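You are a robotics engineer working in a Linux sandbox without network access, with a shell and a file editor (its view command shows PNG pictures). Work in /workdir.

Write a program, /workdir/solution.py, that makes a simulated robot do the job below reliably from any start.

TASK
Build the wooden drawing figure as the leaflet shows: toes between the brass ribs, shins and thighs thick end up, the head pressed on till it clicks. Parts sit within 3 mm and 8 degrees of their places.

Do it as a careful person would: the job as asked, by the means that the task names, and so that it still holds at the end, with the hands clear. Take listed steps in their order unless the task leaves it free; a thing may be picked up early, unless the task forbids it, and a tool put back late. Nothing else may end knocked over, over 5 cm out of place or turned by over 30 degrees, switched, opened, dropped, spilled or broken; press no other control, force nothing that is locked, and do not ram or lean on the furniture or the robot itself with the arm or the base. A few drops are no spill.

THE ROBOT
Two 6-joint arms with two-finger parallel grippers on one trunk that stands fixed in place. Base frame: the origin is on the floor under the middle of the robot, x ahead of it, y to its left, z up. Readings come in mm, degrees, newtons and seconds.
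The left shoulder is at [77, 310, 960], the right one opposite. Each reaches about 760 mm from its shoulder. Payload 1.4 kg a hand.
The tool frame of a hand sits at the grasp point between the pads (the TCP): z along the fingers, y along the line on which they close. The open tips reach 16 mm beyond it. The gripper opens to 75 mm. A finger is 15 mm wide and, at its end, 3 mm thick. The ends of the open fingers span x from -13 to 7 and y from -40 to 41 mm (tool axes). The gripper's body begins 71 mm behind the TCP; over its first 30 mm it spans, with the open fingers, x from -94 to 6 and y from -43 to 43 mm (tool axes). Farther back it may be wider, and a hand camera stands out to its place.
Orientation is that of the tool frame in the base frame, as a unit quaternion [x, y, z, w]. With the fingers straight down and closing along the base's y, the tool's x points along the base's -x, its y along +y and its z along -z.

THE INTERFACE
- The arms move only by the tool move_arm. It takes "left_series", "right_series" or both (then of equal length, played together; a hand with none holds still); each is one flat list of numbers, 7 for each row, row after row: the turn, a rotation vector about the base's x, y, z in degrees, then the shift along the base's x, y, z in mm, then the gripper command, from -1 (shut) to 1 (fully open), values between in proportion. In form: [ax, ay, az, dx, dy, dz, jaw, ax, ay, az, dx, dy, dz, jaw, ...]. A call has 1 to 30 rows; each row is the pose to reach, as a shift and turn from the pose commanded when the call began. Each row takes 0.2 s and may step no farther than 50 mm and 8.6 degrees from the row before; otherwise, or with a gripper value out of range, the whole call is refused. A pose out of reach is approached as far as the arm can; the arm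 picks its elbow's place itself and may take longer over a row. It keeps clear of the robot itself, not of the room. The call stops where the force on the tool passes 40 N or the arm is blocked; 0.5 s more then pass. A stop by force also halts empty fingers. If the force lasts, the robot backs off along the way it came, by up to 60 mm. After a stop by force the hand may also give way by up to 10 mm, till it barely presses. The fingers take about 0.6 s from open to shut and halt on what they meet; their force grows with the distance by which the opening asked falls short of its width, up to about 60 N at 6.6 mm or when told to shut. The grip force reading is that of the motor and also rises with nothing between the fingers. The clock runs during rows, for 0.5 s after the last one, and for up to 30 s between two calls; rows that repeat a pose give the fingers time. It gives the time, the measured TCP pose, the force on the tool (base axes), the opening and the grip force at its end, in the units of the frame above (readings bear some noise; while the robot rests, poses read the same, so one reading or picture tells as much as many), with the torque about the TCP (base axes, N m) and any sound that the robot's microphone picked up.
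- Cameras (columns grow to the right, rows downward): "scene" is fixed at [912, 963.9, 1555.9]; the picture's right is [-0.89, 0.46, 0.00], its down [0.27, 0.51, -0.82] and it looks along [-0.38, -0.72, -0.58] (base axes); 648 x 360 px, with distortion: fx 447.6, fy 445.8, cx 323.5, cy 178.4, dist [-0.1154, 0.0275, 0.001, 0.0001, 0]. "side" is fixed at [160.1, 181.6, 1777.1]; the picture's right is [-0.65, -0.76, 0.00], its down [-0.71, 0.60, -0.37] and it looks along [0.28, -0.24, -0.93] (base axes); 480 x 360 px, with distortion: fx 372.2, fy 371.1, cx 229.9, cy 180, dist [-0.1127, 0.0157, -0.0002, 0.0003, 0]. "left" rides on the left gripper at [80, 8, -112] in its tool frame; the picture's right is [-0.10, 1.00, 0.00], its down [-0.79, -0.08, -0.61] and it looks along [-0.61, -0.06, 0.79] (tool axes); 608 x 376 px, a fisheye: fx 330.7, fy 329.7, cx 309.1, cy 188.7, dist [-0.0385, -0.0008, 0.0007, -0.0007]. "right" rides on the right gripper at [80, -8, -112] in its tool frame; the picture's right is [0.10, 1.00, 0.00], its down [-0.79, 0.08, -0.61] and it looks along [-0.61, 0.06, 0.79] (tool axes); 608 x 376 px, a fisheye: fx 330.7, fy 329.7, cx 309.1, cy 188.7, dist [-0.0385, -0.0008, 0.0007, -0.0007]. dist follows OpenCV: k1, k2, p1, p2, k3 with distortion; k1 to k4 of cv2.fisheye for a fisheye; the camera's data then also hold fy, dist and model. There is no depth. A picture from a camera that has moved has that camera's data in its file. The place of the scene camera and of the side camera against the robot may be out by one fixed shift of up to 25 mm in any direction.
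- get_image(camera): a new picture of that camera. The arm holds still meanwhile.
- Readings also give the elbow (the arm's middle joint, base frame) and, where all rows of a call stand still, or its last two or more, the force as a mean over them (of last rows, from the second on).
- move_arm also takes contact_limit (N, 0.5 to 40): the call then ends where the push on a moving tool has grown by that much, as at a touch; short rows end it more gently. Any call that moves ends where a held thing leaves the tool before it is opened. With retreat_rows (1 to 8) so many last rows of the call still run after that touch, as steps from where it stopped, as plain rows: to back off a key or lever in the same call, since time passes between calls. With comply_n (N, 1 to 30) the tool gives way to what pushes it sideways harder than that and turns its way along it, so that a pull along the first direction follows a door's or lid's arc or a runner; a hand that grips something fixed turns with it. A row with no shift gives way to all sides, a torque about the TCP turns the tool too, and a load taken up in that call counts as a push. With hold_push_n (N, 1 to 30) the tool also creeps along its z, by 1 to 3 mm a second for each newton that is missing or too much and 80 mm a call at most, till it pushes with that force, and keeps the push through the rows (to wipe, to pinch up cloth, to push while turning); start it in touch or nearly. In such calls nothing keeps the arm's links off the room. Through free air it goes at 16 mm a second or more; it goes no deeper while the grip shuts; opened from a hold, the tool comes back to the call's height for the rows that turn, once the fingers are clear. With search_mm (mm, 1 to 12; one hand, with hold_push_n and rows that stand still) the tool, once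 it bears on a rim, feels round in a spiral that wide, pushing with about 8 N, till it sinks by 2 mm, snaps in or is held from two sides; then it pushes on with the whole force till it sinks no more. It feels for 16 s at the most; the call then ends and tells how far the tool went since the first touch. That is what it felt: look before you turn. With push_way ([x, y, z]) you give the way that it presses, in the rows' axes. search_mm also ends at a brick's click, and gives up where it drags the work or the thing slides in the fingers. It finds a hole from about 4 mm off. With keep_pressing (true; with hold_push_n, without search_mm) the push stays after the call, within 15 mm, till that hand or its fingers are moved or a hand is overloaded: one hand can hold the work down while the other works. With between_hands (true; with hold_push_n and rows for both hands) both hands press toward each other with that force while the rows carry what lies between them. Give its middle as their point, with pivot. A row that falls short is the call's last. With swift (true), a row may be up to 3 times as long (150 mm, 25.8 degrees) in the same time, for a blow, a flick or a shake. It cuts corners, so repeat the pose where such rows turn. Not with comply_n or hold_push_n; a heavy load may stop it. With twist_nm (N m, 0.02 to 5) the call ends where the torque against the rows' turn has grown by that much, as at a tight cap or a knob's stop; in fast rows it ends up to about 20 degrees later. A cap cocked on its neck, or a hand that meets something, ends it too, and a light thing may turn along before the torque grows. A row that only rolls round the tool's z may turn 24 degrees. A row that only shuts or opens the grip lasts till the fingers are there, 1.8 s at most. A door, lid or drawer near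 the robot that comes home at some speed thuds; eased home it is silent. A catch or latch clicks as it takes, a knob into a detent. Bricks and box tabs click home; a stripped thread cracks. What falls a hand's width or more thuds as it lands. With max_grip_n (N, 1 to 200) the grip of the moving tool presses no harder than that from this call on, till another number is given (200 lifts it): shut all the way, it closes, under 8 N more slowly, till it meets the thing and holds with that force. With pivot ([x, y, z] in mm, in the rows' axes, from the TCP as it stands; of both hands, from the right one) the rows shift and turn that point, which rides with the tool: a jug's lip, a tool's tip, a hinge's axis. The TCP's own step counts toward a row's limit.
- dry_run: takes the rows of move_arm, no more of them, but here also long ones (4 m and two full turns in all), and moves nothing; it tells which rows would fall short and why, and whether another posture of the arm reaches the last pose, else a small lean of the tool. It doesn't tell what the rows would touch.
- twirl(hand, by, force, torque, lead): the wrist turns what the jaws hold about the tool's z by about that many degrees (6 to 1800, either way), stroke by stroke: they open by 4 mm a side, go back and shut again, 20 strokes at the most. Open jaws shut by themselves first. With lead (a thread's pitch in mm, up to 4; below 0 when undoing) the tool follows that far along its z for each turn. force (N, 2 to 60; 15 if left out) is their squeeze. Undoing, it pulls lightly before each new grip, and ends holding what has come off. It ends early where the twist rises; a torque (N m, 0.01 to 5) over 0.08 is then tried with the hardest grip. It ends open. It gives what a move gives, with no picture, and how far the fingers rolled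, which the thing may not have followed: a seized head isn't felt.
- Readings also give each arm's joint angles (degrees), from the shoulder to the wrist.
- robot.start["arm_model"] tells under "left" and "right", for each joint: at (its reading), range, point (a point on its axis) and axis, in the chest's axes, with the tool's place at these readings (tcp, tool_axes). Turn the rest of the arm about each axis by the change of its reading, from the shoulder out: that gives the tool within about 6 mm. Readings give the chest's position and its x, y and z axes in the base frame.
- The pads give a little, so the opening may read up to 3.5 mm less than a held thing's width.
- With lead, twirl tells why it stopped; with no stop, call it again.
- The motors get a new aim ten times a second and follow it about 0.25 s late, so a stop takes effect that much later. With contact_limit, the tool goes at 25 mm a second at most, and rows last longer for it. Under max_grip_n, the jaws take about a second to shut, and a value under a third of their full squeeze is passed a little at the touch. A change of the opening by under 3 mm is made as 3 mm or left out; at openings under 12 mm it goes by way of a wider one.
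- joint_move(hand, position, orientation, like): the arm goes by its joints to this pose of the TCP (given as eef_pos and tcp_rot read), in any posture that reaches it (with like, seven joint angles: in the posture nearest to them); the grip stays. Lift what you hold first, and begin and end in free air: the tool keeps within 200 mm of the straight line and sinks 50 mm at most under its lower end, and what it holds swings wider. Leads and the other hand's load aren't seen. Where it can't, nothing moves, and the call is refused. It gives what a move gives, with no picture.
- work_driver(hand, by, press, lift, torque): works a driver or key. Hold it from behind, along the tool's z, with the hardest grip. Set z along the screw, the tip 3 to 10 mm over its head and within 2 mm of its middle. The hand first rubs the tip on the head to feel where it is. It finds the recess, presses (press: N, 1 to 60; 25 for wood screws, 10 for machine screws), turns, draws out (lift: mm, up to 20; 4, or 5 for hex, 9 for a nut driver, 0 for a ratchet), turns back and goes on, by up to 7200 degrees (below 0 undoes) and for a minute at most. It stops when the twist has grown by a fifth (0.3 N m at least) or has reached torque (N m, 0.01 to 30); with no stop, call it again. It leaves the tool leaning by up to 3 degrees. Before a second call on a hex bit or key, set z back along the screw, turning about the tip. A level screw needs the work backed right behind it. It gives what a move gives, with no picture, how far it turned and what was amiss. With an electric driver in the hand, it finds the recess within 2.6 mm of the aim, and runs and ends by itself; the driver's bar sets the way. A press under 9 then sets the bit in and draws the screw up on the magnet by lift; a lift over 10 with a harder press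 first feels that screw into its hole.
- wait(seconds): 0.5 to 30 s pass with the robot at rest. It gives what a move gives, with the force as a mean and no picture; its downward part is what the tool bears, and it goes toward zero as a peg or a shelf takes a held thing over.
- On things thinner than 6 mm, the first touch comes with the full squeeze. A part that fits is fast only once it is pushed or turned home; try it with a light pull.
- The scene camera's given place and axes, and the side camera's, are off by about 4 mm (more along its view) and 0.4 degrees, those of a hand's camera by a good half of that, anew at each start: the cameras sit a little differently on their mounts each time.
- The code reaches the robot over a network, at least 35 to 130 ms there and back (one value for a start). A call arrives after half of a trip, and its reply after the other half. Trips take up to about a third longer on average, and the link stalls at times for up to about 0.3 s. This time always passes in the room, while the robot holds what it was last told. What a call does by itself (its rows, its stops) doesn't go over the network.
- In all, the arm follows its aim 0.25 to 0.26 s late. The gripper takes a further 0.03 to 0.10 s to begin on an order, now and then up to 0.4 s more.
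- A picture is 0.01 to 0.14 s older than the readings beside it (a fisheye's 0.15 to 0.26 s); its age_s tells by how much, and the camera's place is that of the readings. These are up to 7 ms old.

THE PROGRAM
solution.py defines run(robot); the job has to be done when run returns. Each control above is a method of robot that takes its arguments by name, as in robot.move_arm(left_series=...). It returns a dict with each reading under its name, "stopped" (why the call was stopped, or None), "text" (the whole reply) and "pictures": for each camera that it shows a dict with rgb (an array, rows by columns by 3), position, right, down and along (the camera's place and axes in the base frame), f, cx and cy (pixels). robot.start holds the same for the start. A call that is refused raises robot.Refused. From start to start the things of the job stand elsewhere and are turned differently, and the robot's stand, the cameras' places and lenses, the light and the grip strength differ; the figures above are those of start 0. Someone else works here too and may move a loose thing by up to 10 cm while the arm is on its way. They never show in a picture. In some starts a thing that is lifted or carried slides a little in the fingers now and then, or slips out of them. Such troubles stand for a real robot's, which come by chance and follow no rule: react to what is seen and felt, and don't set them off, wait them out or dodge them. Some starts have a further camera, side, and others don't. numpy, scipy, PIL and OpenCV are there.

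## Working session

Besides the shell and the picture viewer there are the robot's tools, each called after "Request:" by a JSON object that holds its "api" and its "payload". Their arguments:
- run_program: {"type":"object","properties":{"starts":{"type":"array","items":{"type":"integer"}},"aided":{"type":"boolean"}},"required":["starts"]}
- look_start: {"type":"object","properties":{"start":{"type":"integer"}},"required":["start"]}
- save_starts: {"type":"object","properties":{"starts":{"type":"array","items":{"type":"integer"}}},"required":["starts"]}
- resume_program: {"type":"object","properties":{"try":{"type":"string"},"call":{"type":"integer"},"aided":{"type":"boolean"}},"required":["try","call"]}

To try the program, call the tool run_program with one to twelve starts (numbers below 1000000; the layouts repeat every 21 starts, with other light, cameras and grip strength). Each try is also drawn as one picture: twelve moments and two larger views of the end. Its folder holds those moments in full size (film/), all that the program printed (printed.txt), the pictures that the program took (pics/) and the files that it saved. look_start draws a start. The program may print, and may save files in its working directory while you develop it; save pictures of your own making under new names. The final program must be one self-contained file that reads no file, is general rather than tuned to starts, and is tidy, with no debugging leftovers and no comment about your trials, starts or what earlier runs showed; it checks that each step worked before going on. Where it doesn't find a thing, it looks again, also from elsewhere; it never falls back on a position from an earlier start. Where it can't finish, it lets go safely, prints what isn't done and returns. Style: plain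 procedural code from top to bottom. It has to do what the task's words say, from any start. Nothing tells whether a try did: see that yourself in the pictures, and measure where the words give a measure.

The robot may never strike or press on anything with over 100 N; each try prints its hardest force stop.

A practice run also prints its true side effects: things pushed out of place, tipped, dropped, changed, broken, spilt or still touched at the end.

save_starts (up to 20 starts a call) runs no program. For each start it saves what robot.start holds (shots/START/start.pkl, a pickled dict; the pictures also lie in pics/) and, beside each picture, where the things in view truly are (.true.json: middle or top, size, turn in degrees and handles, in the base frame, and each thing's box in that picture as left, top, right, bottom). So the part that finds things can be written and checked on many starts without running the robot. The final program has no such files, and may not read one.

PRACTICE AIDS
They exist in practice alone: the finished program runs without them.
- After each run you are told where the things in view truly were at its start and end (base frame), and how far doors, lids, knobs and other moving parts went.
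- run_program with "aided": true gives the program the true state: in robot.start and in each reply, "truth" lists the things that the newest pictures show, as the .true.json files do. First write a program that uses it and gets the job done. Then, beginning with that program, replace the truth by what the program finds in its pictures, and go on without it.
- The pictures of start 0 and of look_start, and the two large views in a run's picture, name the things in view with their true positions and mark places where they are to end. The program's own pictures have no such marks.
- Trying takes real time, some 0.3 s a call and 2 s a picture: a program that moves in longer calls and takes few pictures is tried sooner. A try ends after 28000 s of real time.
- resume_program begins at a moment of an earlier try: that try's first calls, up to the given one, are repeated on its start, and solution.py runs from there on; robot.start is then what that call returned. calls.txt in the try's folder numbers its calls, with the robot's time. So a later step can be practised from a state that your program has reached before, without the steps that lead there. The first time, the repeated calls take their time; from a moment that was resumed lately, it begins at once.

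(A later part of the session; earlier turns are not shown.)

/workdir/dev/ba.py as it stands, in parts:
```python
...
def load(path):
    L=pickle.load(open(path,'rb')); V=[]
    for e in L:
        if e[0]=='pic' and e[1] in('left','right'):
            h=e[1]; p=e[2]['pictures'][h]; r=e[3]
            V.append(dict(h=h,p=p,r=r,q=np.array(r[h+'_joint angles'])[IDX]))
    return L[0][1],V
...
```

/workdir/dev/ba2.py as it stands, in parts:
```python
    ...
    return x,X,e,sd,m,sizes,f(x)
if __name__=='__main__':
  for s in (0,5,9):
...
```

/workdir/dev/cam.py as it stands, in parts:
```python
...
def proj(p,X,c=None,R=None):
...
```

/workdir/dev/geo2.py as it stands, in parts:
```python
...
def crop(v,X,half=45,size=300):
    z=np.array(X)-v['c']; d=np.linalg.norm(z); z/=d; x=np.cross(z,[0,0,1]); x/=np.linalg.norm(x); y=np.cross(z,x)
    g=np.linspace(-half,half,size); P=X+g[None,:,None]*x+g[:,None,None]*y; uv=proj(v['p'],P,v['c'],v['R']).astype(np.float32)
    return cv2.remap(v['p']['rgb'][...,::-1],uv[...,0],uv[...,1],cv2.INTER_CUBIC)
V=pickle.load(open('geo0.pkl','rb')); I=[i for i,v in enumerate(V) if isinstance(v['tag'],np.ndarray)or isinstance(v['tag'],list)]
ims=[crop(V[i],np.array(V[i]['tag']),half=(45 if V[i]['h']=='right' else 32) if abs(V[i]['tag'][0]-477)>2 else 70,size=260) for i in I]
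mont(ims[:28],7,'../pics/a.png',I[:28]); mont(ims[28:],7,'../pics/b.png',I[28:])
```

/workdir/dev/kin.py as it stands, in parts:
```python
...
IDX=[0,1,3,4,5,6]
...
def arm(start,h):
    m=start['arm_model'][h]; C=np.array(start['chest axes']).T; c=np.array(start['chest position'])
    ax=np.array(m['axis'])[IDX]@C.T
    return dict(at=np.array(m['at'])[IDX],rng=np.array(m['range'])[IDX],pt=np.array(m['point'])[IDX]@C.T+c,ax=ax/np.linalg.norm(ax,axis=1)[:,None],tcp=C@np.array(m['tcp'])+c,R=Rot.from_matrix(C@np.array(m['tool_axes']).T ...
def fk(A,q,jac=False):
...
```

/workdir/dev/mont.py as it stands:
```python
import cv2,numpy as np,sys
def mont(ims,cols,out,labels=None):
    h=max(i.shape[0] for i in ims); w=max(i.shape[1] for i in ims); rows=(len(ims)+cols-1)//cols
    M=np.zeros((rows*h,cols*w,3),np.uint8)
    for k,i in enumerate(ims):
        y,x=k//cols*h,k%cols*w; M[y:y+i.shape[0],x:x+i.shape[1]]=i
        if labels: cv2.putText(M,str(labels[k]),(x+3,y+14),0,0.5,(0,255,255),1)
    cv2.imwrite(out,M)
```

View /workdir/pics/a.png

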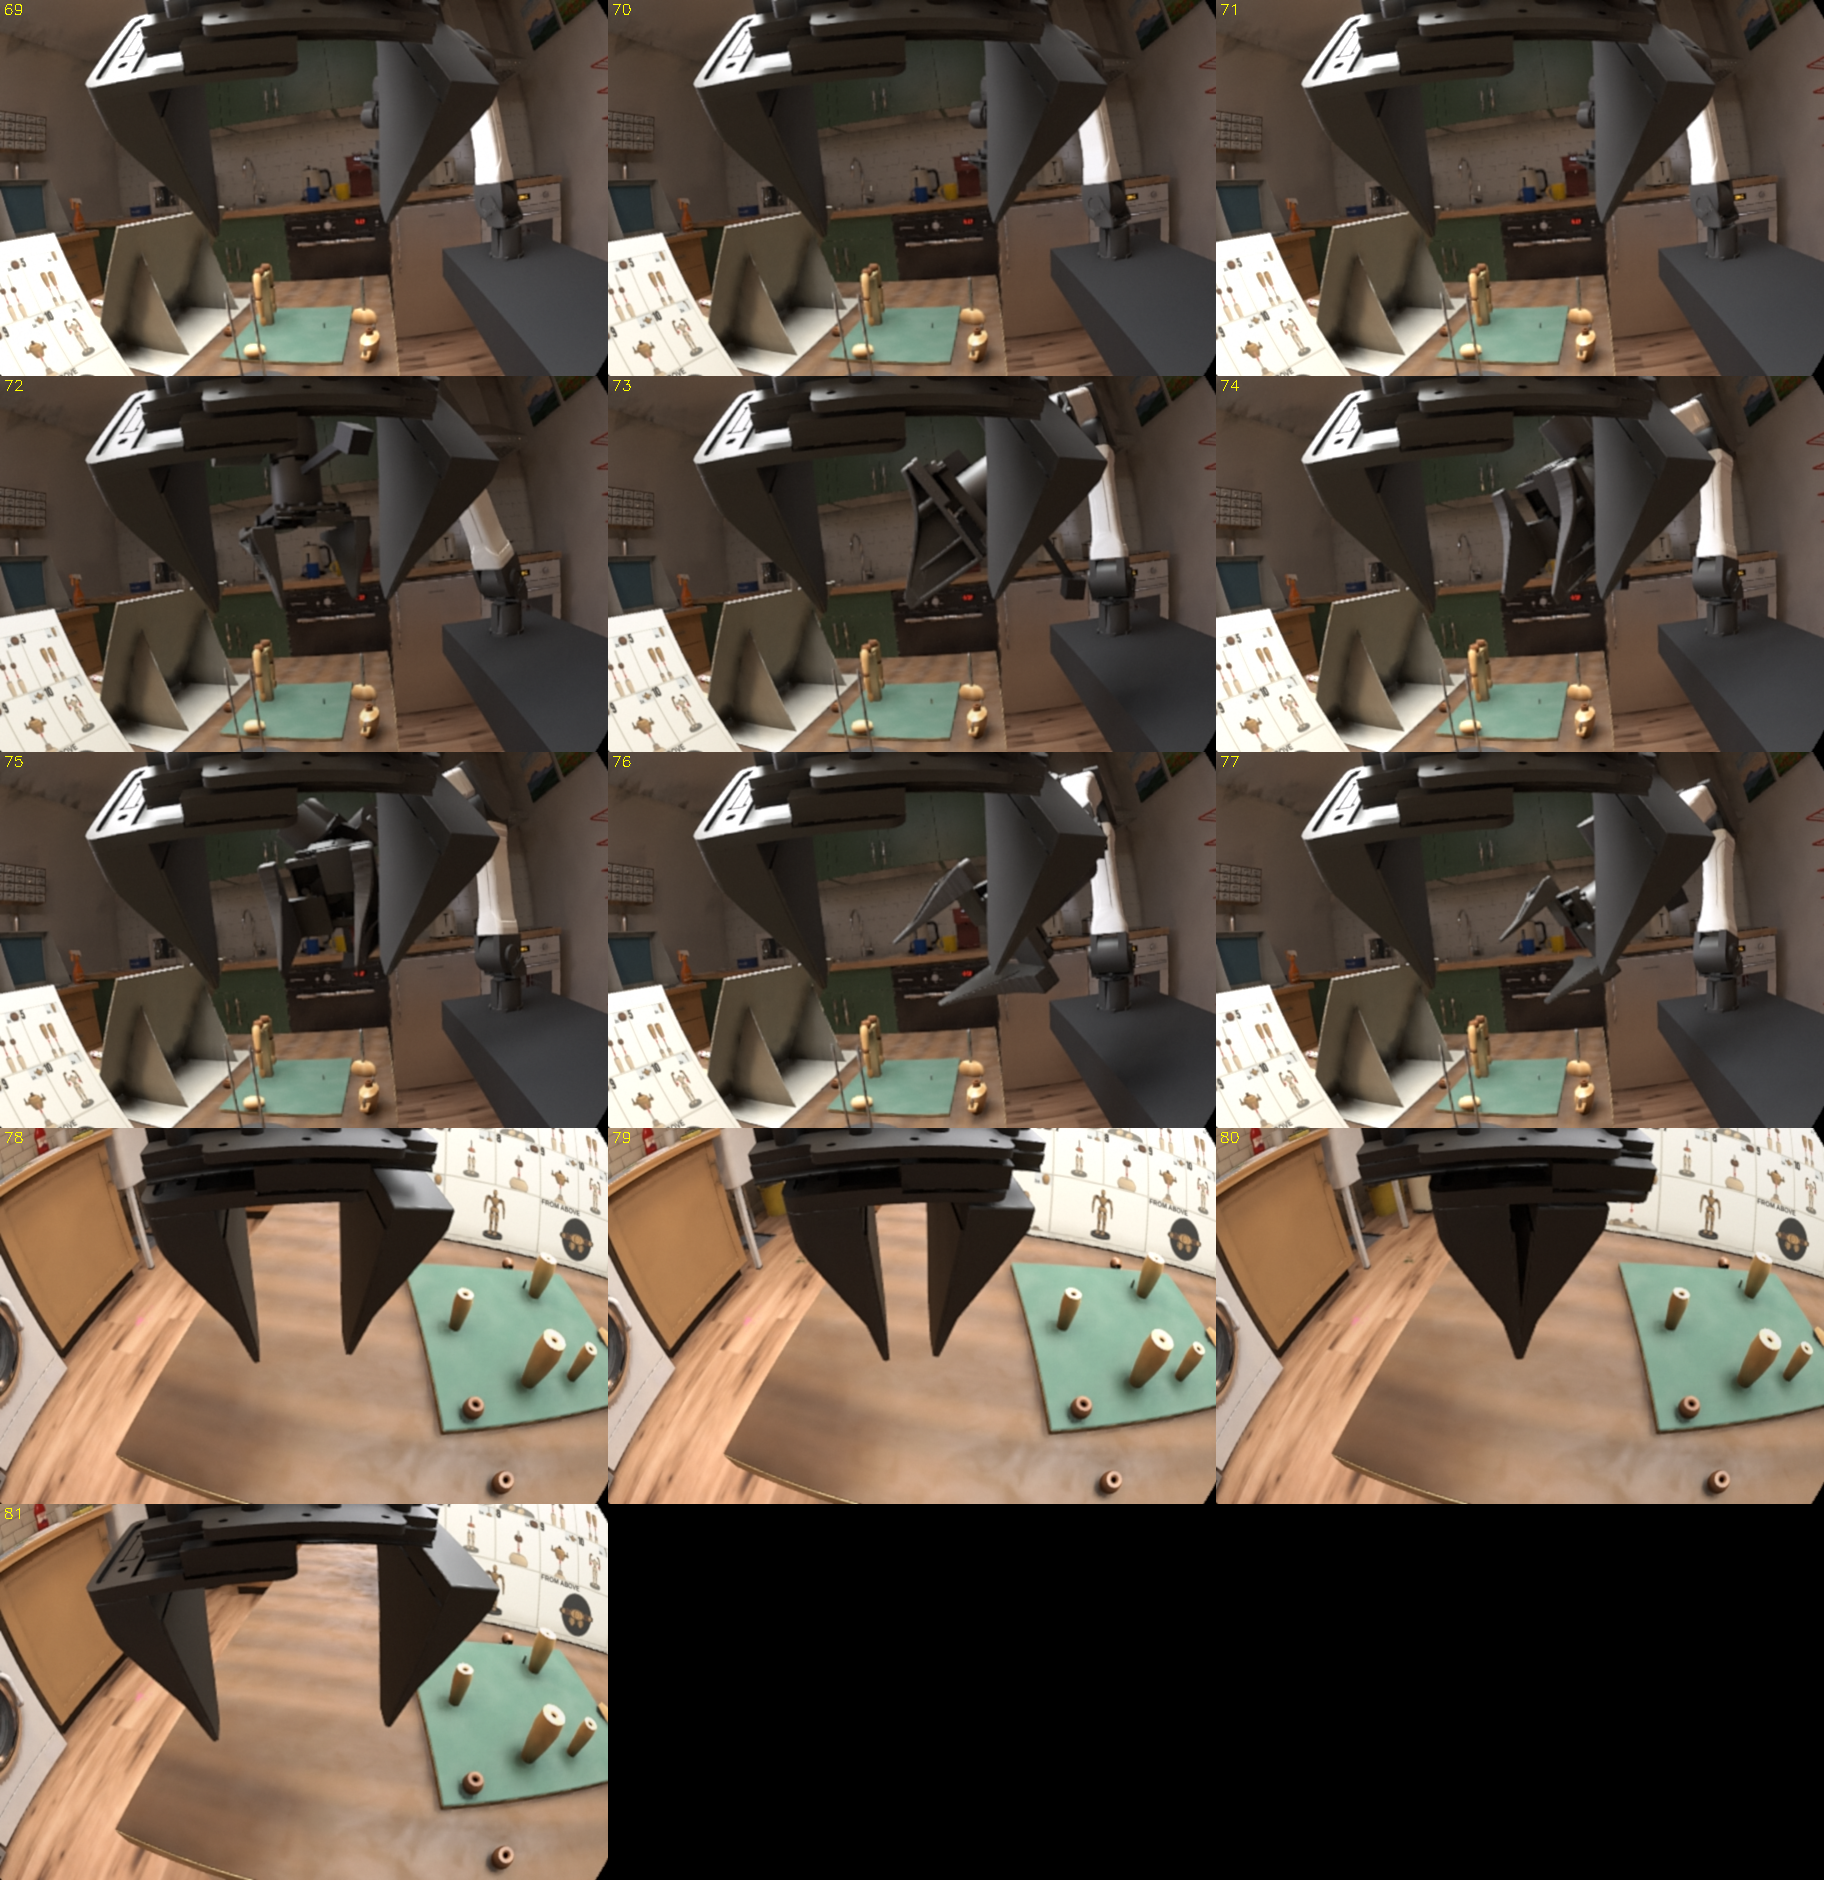

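Request:
{"api": "run_program", "payload": {"starts": [0,8,12], "aided": true}}

```text
start 0: the program ran to its end; ended at 265 s after 145 calls; force stops 0; side effects: none; picture: runs/009_start0/film.png
truly, at the start (base frame, mm): figure stand middle [477.0, -92.0, 817.0], turned 173.0 degrees; wooden foot middle [366.0, 7.0, 738.0], turned -91.0 degrees; wooden foot middle [474.0, 65.0, 745.0], turned 129.0 degrees; wooden shin middle [419.0, 159.0, 759.0], turned -81.0 degrees; wooden shin middle [470.0, 288.0, 759.0], turned -81.0 degrees; small joint ball middle [588.0, -62.0, 736.0], turned 114.0 degrees; small joint ball middle [315.0, 256.0, 736.0], turned -68.0 degrees; wooden thigh middle [545.0, 168.0, 766.0], turned 40.0 degrees; wooden thigh middle [410.0, 218.0, 766.0], turned -81.0 degrees; small joint ball middle [608.0, 188.0, 739.0], turned 90.0 degrees; small joint ball middle [374.0, 282.0, 745.0], turned 104.0 degrees; wooden pelvis middle [341.0, -372.0, 781.0], turned -31.0 degrees; large waist ball middle [618.0, -309.0, 738.0], turned -3.0 degrees; wooden chest middle [325.0, -221.0, 759.0], turned -98.0 degrees; wooden arm middle [540.0, -383.0, 811.0], turned -90.0 degrees; wooden arm middle [540.0, -328.0, 811.0], turned 90.0 degrees
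truly, at the end (base frame, mm): figure stand middle [477.0, -92.0, 817.0], turned 173.0 degrees; wooden foot middle [366.0, 7.0, 738.0], turned -91.0 degrees; wooden foot middle [474.0, 65.0, 745.0], turned 129.0 degrees; wooden shin middle [419.0, 159.0, 759.0], turned -81.0 degrees; wooden shin middle [470.0, 288.0, 759.0], turned -81.0 degrees; small joint ball middle [588.0, -62.0, 736.0], turned 114.0 degrees; small joint ball middle [315.0, 256.0, 736.0], turned -68.0 degrees; wooden thigh middle [545.0, 168.0, 766.0], turned 40.0 degrees; wooden thigh middle [410.0, 218.0, 766.0], turned -81.0 degrees; small joint ball middle [608.0, 188.0, 739.0], turned 90.0 degrees; small joint ball middle [374.0, 282.0, 745.0], turned 104.0 degrees; wooden pelvis middle [341.0, -372.0, 781.0], turned -31.0 degrees; large waist ball middle [618.0, -309.0, 738.0], turned -3.0 degrees; wooden chest middle [325.0, -221.0, 759.0], turned -98.0 degrees; wooden arm middle [540.0, -383.0, 811.0], turned -90.0 degrees; wooden arm middle [540.0, -328.0, 811.0], turned 90.0 degrees
IRREG None ['right hand out of reach, approached as far as the arm can: row 7 (row 7: joint 4 at its end (1 is at the shoulder); short by 3.0 mm and 4.0 degrees)']

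start 8: the program ran to its end; ended at 225 s after 118 calls; force stops 0; side effects: none; picture: runs/009_start8/film.png
truly, at the start (base frame, mm): figure stand middle [473.0, -105.0, 817.0], turned 0.0 degrees; wooden foot middle [387.0, 260.0, 742.0], turned -88.0 degrees; wooden foot middle [334.0, -132.0, 738.0], turned -10.0 degrees; wooden shin middle [408.0, 95.0, 759.0], turned -91.0 degrees; wooden shin middle [481.0, 214.0, 759.0], turned -91.0 degrees; small joint ball middle [318.0, 28.0, 736.0], turned 80.0 degrees; small joint ball middle [380.0, -165.0, 736.0], turned 21.0 degrees; wooden thigh middle [548.0, 92.0, 766.0], turned -91.0 degrees; wooden thigh middle [409.0, 155.0, 766.0], turned -91.0 degrees; small joint ball middle [403.0, -206.0, 736.0], turned 170.0 degrees; small joint ball middle [619.0, 145.0, 736.0], turned 179.0 degrees; wooden pelvis middle [335.0, -292.0, 781.0], turned -58.0 degrees; large waist ball middle [472.0, -303.0, 747.0], turned -145.0 degrees; wooden chest middle [341.0, -403.0, 746.0], turned 80.0 degrees; wooden arm middle [560.0, -431.0, 811.0], turned -94.0 degrees; wooden arm middle [564.0, -376.0, 811.0], turned 86.0 degrees
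truly, at the end (base frame, mm): figure stand middle [473.0, -105.0, 817.0], turned 0.0 degrees; wooden foot middle [387.0, 260.0, 742.0], turned -88.0 degrees; wooden foot middle [334.0, -132.0, 738.0], turned -10.0 degrees; wooden shin middle [408.0, 95.0, 759.0], turned -91.0 degrees; wooden shin middle [481.0, 214.0, 759.0], turned -91.0 degrees; small joint ball middle [318.0, 28.0, 736.0], turned 80.0 degrees; small joint ball middle [380.0, -165.0, 736.0], turned 21.0 degrees; wooden thigh middle [548.0, 92.0, 766.0], turned -91.0 degrees; wooden thigh middle [409.0, 155.0, 766.0], turned -91.0 degrees; small joint ball middle [403.0, -206.0, 736.0], turned 170.0 degrees; small joint ball middle [619.0, 145.0, 736.0], turned 179.0 degrees; wooden pelvis middle [335.0, -292.0, 781.0], turned -58.0 degrees; large waist ball middle [472.0, -303.0, 747.0], turned -145.0 degrees; wooden chest middle [341.0, -403.0, 746.0], turned 80.0 degrees; wooden arm middle [560.0, -431.0, 811.0], turned -94.0 degrees; wooden arm middle [564.0, -376.0, 811.0], turned 86.0 degrees
IRREG None ['right hand out of reach, approached as far as the arm can: row 9 (row 9: joint 4 at its end (1 is at the shoulder); short by 4.0 mm and 4.0 degrees)']
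IRREG None ['right hand out of reach, approached as far as the arm can: row 12 (row 12: joint 4 at its end (1 is at the shoulder); short by 5.0 mm and 4.0 degrees)']

start 12: the program ran to its end; ended at 214 s after 116 calls; force stops 0; side effects: none; picture: runs/009_start12/film.png
truly, at the start (base frame, mm): figure stand middle [470.0, -29.0, 817.0], turned 85.0 degrees; wooden foot middle [529.0, 416.0, 738.0], turned -174.0 degrees; wooden foot middle [510.0, 217.0, 747.0], turned -2.0 degrees; wooden shin middle [460.0, 185.0, 759.0], turned -90.0 degrees; wooden shin middle [530.0, 305.0, 759.0], turned -90.0 degrees; small joint ball middle [407.0, 178.0, 739.0], turned -180.0 degrees; small joint ball middle [371.0, 22.0, 736.0], turned -56.0 degrees; wooden thigh middle [596.0, 169.0, 766.0], turned 44.0 degrees; wooden thigh middle [460.0, 245.0, 766.0], turned -90.0 degrees; small joint ball middle [388.0, 358.0, 736.0], turned 166.0 degrees; small joint ball middle [594.0, 50.0, 736.0], turned -125.0 degrees; wooden pelvis middle [372.0, -260.0, 739.0], turned -111.0 degrees; large waist ball middle [579.0, -198.0, 747.0], turned 50.0 degrees; wooden chest middle [483.0, -495.0, 759.0], turned 172.0 degrees; wooden arm middle [622.0, -331.0, 811.0], turned -90.0 degrees; wooden arm middle [622.0, -276.0, 811.0], turned 90.0 degrees
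truly, at the end (base frame, mm): figure stand middle [470.0, -29.0, 817.0], turned 85.0 degrees; wooden foot middle [529.0, 416.0, 738.0], turned -174.0 degrees; wooden foot middle [510.0, 217.0, 747.0], turned -2.0 degrees; wooden shin middle [460.0, 185.0, 759.0], turned -90.0 degrees; wooden shin middle [530.0, 305.0, 759.0], turned -90.0 degrees; small joint ball middle [407.0, 178.0, 739.0], turned -180.0 degrees; small joint ball middle [371.0, 22.0, 736.0], turned -56.0 degrees; wooden thigh middle [596.0, 169.0, 766.0], turned 44.0 degrees; wooden thigh middle [460.0, 245.0, 766.0], turned -90.0 degrees; small joint ball middle [388.0, 358.0, 736.0], turned 166.0 degrees; small joint ball middle [594.0, 50.0, 736.0], turned -125.0 degrees; wooden pelvis middle [372.0, -260.0, 739.0], turned -111.0 degrees; large waist ball middle [579.0, -198.0, 747.0], turned 50.0 degrees; wooden chest middle [483.0, -495.0, 759.0], turned 172.0 degrees; wooden arm middle [622.0, -331.0, 811.0], turned -90.0 degrees; wooden arm middle [622.0, -276.0, 811.0], turned 90.0 degrees
```

```bash
cd /workdir/dev; cat > geo3.py <<'E'
from ba2 import *
from mont import *
V=pickle.load(open('geo0.pkl','rb')); st=pickle.load(open('runs/008_start0/log.pkl','rb'))[0][1]
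A=arm(st,'right')
def plane(v,O,ex,ey,rng_,s=3,gam=.55,step=10):
    a=np.arange(rng_[0],rng_[1],1/s); b=np.arange(rng_[2],rng_[3],1/s)
    P=O+a[None,:,None]*ex+b[:,None,None]*ey; uv=proj(v['p'],P,v['c'],v['R']).astype(np.float32)
    im=cv2.remap(v['p']['rgb'][...,::-1],uv[...,0],uv[...,1],cv2.INTER_CUBIC); im=(255*(im/255)**gam).astype(np.uint8)
    for x in range(rng_[0]//step*step,rng_[1],step):
        for y in range(rng_[2]//step*step,rng_[3],step):
            cv2.circle(im,(int((x-rng_[0])*s),int((y-rng_[2])*s)),1,(0,0,255) if x and y else (0,255,0),-1)
        if x%(2*step)==0: cv2.putText(im,str(x),(int((x-rng_[0])*s)-8,im.shape[0]-4),0,.35,(0,255,255))
    for y in range(rng_[2]//step*step,rng_[3],step):
        if y%(2*step)==0: cv2.putText(im,str(y),(0,int((y-rng_[2])*s)+4),0,.35,(0,255,255))
    return im
if __name__=='__main__':
  ims=[]
  for i,mode,off in((73,'xz',38),(73,'xz',0),(72,'yz',0),(77,'yz',0),(76,'yz',0),(75,'xy',-71)):
    v=V[i]; q=np.array(v['r']['right_joint angles'])[IDX]; p,R=fk(A,q+[.6,.82+.03*5,-.73+.34*4,-.64+.53*1,.45,1.19]); print(R.T@(v['c']-p))
    if mode=='xz': ims.append(plane(v,p+R[:,1]*off,R[:,0],R[:,2],(-110,110,-190,30),s=2.7))
    elif mode=='yz': ims.append(plane(v,p+R[:,0]*off,R[:,1],R[:,2],(-110,110,-190,30),s=2.7))
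    else: ims.append(plane(v,p+R[:,2]*off,R[:,0],R[:,1],(-110,110,-110,110),s=2.7))
  mont(ims,3,'../pics/a.png')
E
python3 geo3.py
```

```text
[ -7.07 327.36 -66.85]
[ -7.07 327.36 -66.85]
[307.48 118.85 -36.61]
[326.62  65.8   30.56]
[-326.73  -66.64   32.42]
[-189.01  109.04  251.36]
```

View /workdir/pics/a.png

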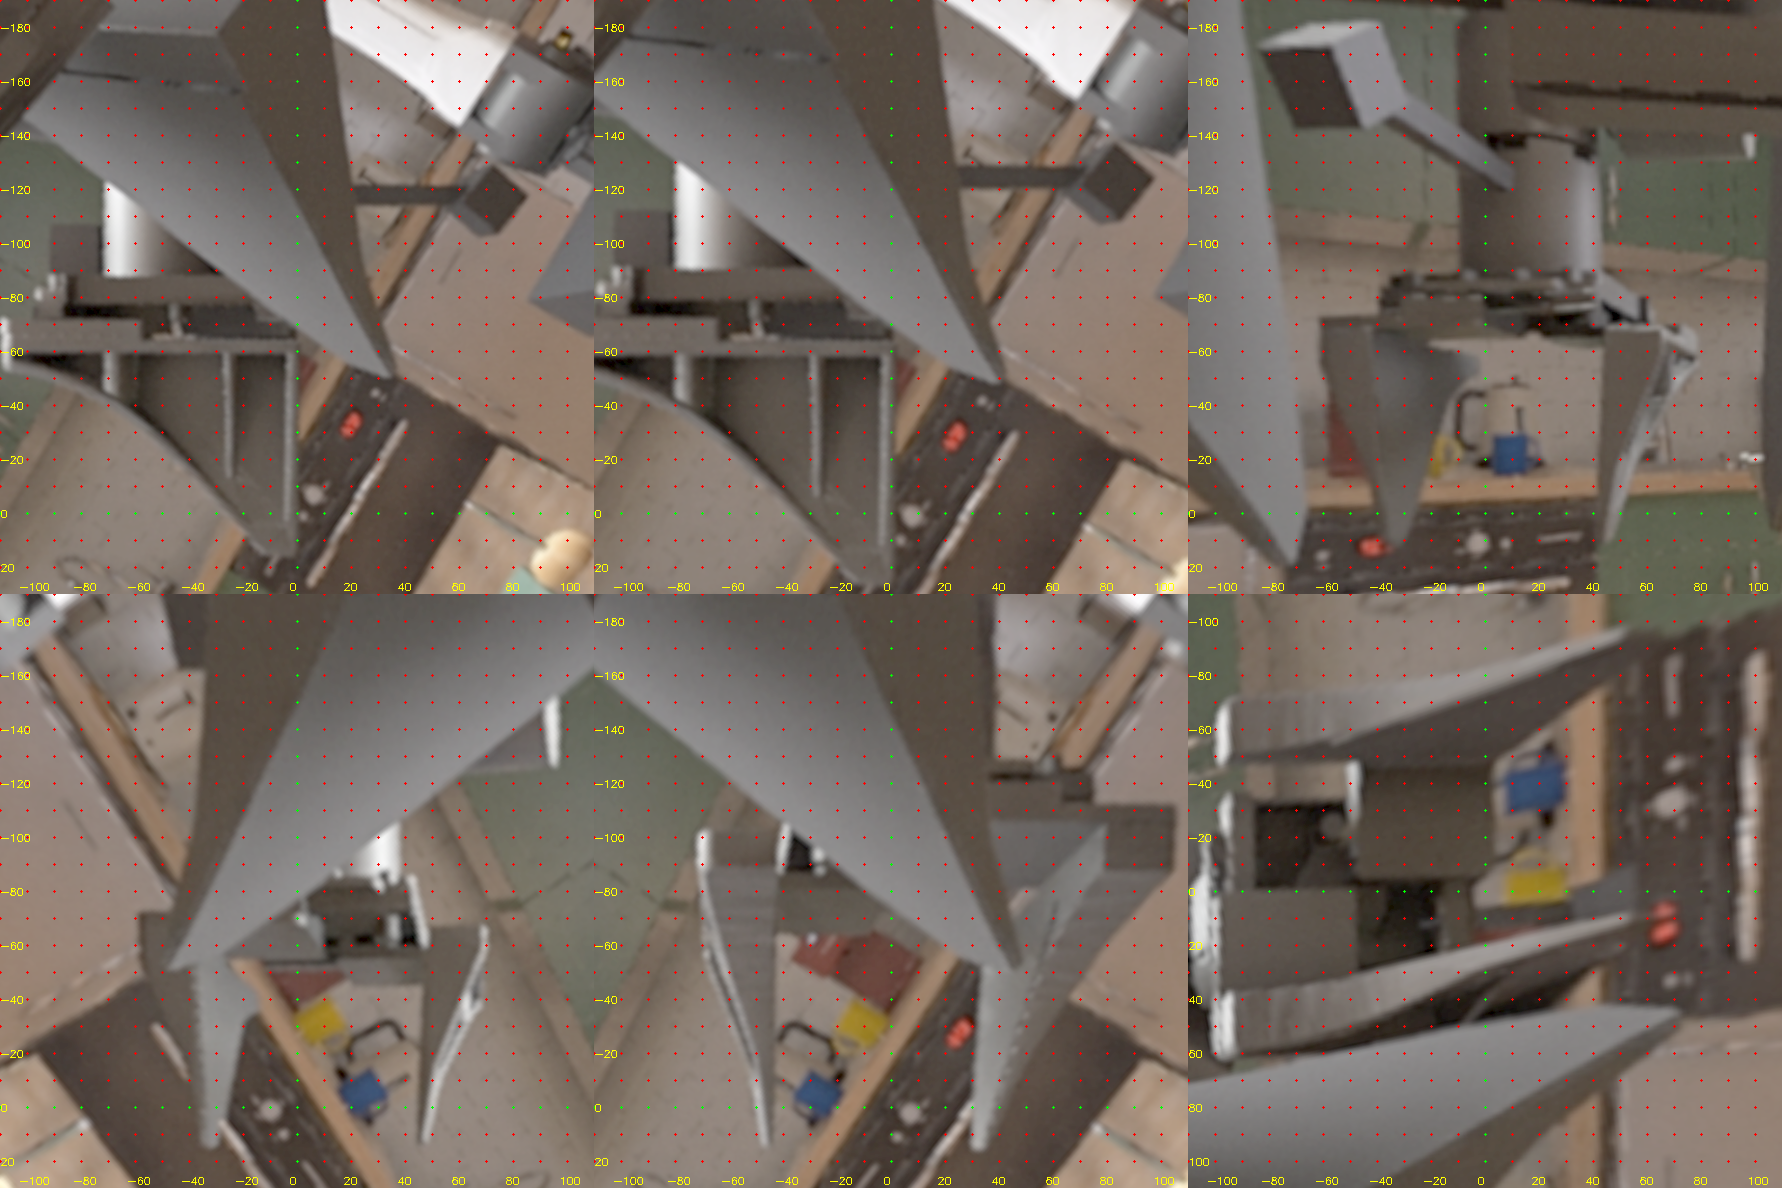

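```bash
cd /workdir/dev; sed -e 's/008_start/009_start/; s/geo{s}/geob{s}/' geo2.py | sed '/^V=pickle.load(open(.geo0/,$d' > geo2b.py; cat >> geo2b.py <<'E'
ims=[];lab=[]
for s in(0,8,12):
    V=pickle.load(open(f'geob{s}.pkl','rb')); I=[i for i,v in enumerate(V) if v['tag'] is not None]
    if s==8: I=I[7:]
    if s==12: I=I[:7]
    ims+=[crop(V[i],np.array(V[i]['tag']),half=58,size=270) for i in I]; lab+=[f'{s}:{i}' for i in I]
mont(ims,7,'../pics/a.png',lab)
E
python3 geo2b.py | grep -v '^\['
```

```text
med 0.2599913413527271 0.9326165960024227
     off [ 0.38  0.54  0.6  -0.39  2.78 -1.15] [ 0.55  0.56 -0.14 -0.73  0.62  1.07]
     cam [-0.92  2.59 -0.09  0.08 -0.06 -0.12] [ 1.42 -1.5  -6.27 -0.15 -0.19  0.09]
     grav [ 0.06 -0.07  0.49  0.51  0.01] [ 0.04  0.01  0.44  0.76 -0.03]
     dir [-0.09 -0.03 -0.03 -0.03 -0.08 -0.02] [-0.07 -0.    0.02 -0.   -0.07 -0.01]
med 0.26868643544490983 0.922575155984118
     off [-0.87  0.2   0.59 -0.15 -1.76  0.65] [ 0.73  0.35 -0.04 -0.71  1.08 -1.11]
     cam [ 0.33  2.39 -5.72 -0.22 -0.21 -0.12] [ 4.1   1.29 -3.4   0.04 -0.01 -0.08]
     grav [ 0.06 -0.02  0.46  0.61 -0.  ] [ 0.05  0.01  0.4   0.58 -0.04]
     dir [-0.12  0.    0.05 -0.01 -0.08 -0.04] [-0.11 -0.02  0.02 -0.01 -0.09 -0.07]
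med 0.27273144576657055 0.9199874980465698
     off [-0.83  0.52  1.69 -0.14 -0.3   2.65] [ 0.56  0.13  0.37 -1.89 -0.14  2.18]
     cam [-0.45  0.36  3.67 -0.05 -0.02 -0.05] [-0.75  1.13 -2.19 -0.02 -0.1  -0.06]
     grav [ 0.06 -0.19  0.62  0.61  0.01] [ 0.05  0.04  0.26  0.68 -0.01]
     dir [-0.14 -0.02  0.04  0.02 -0.08 -0.06] [-0.1  -0.04 -0.02 -0.07 -0.09 -0.04]
```

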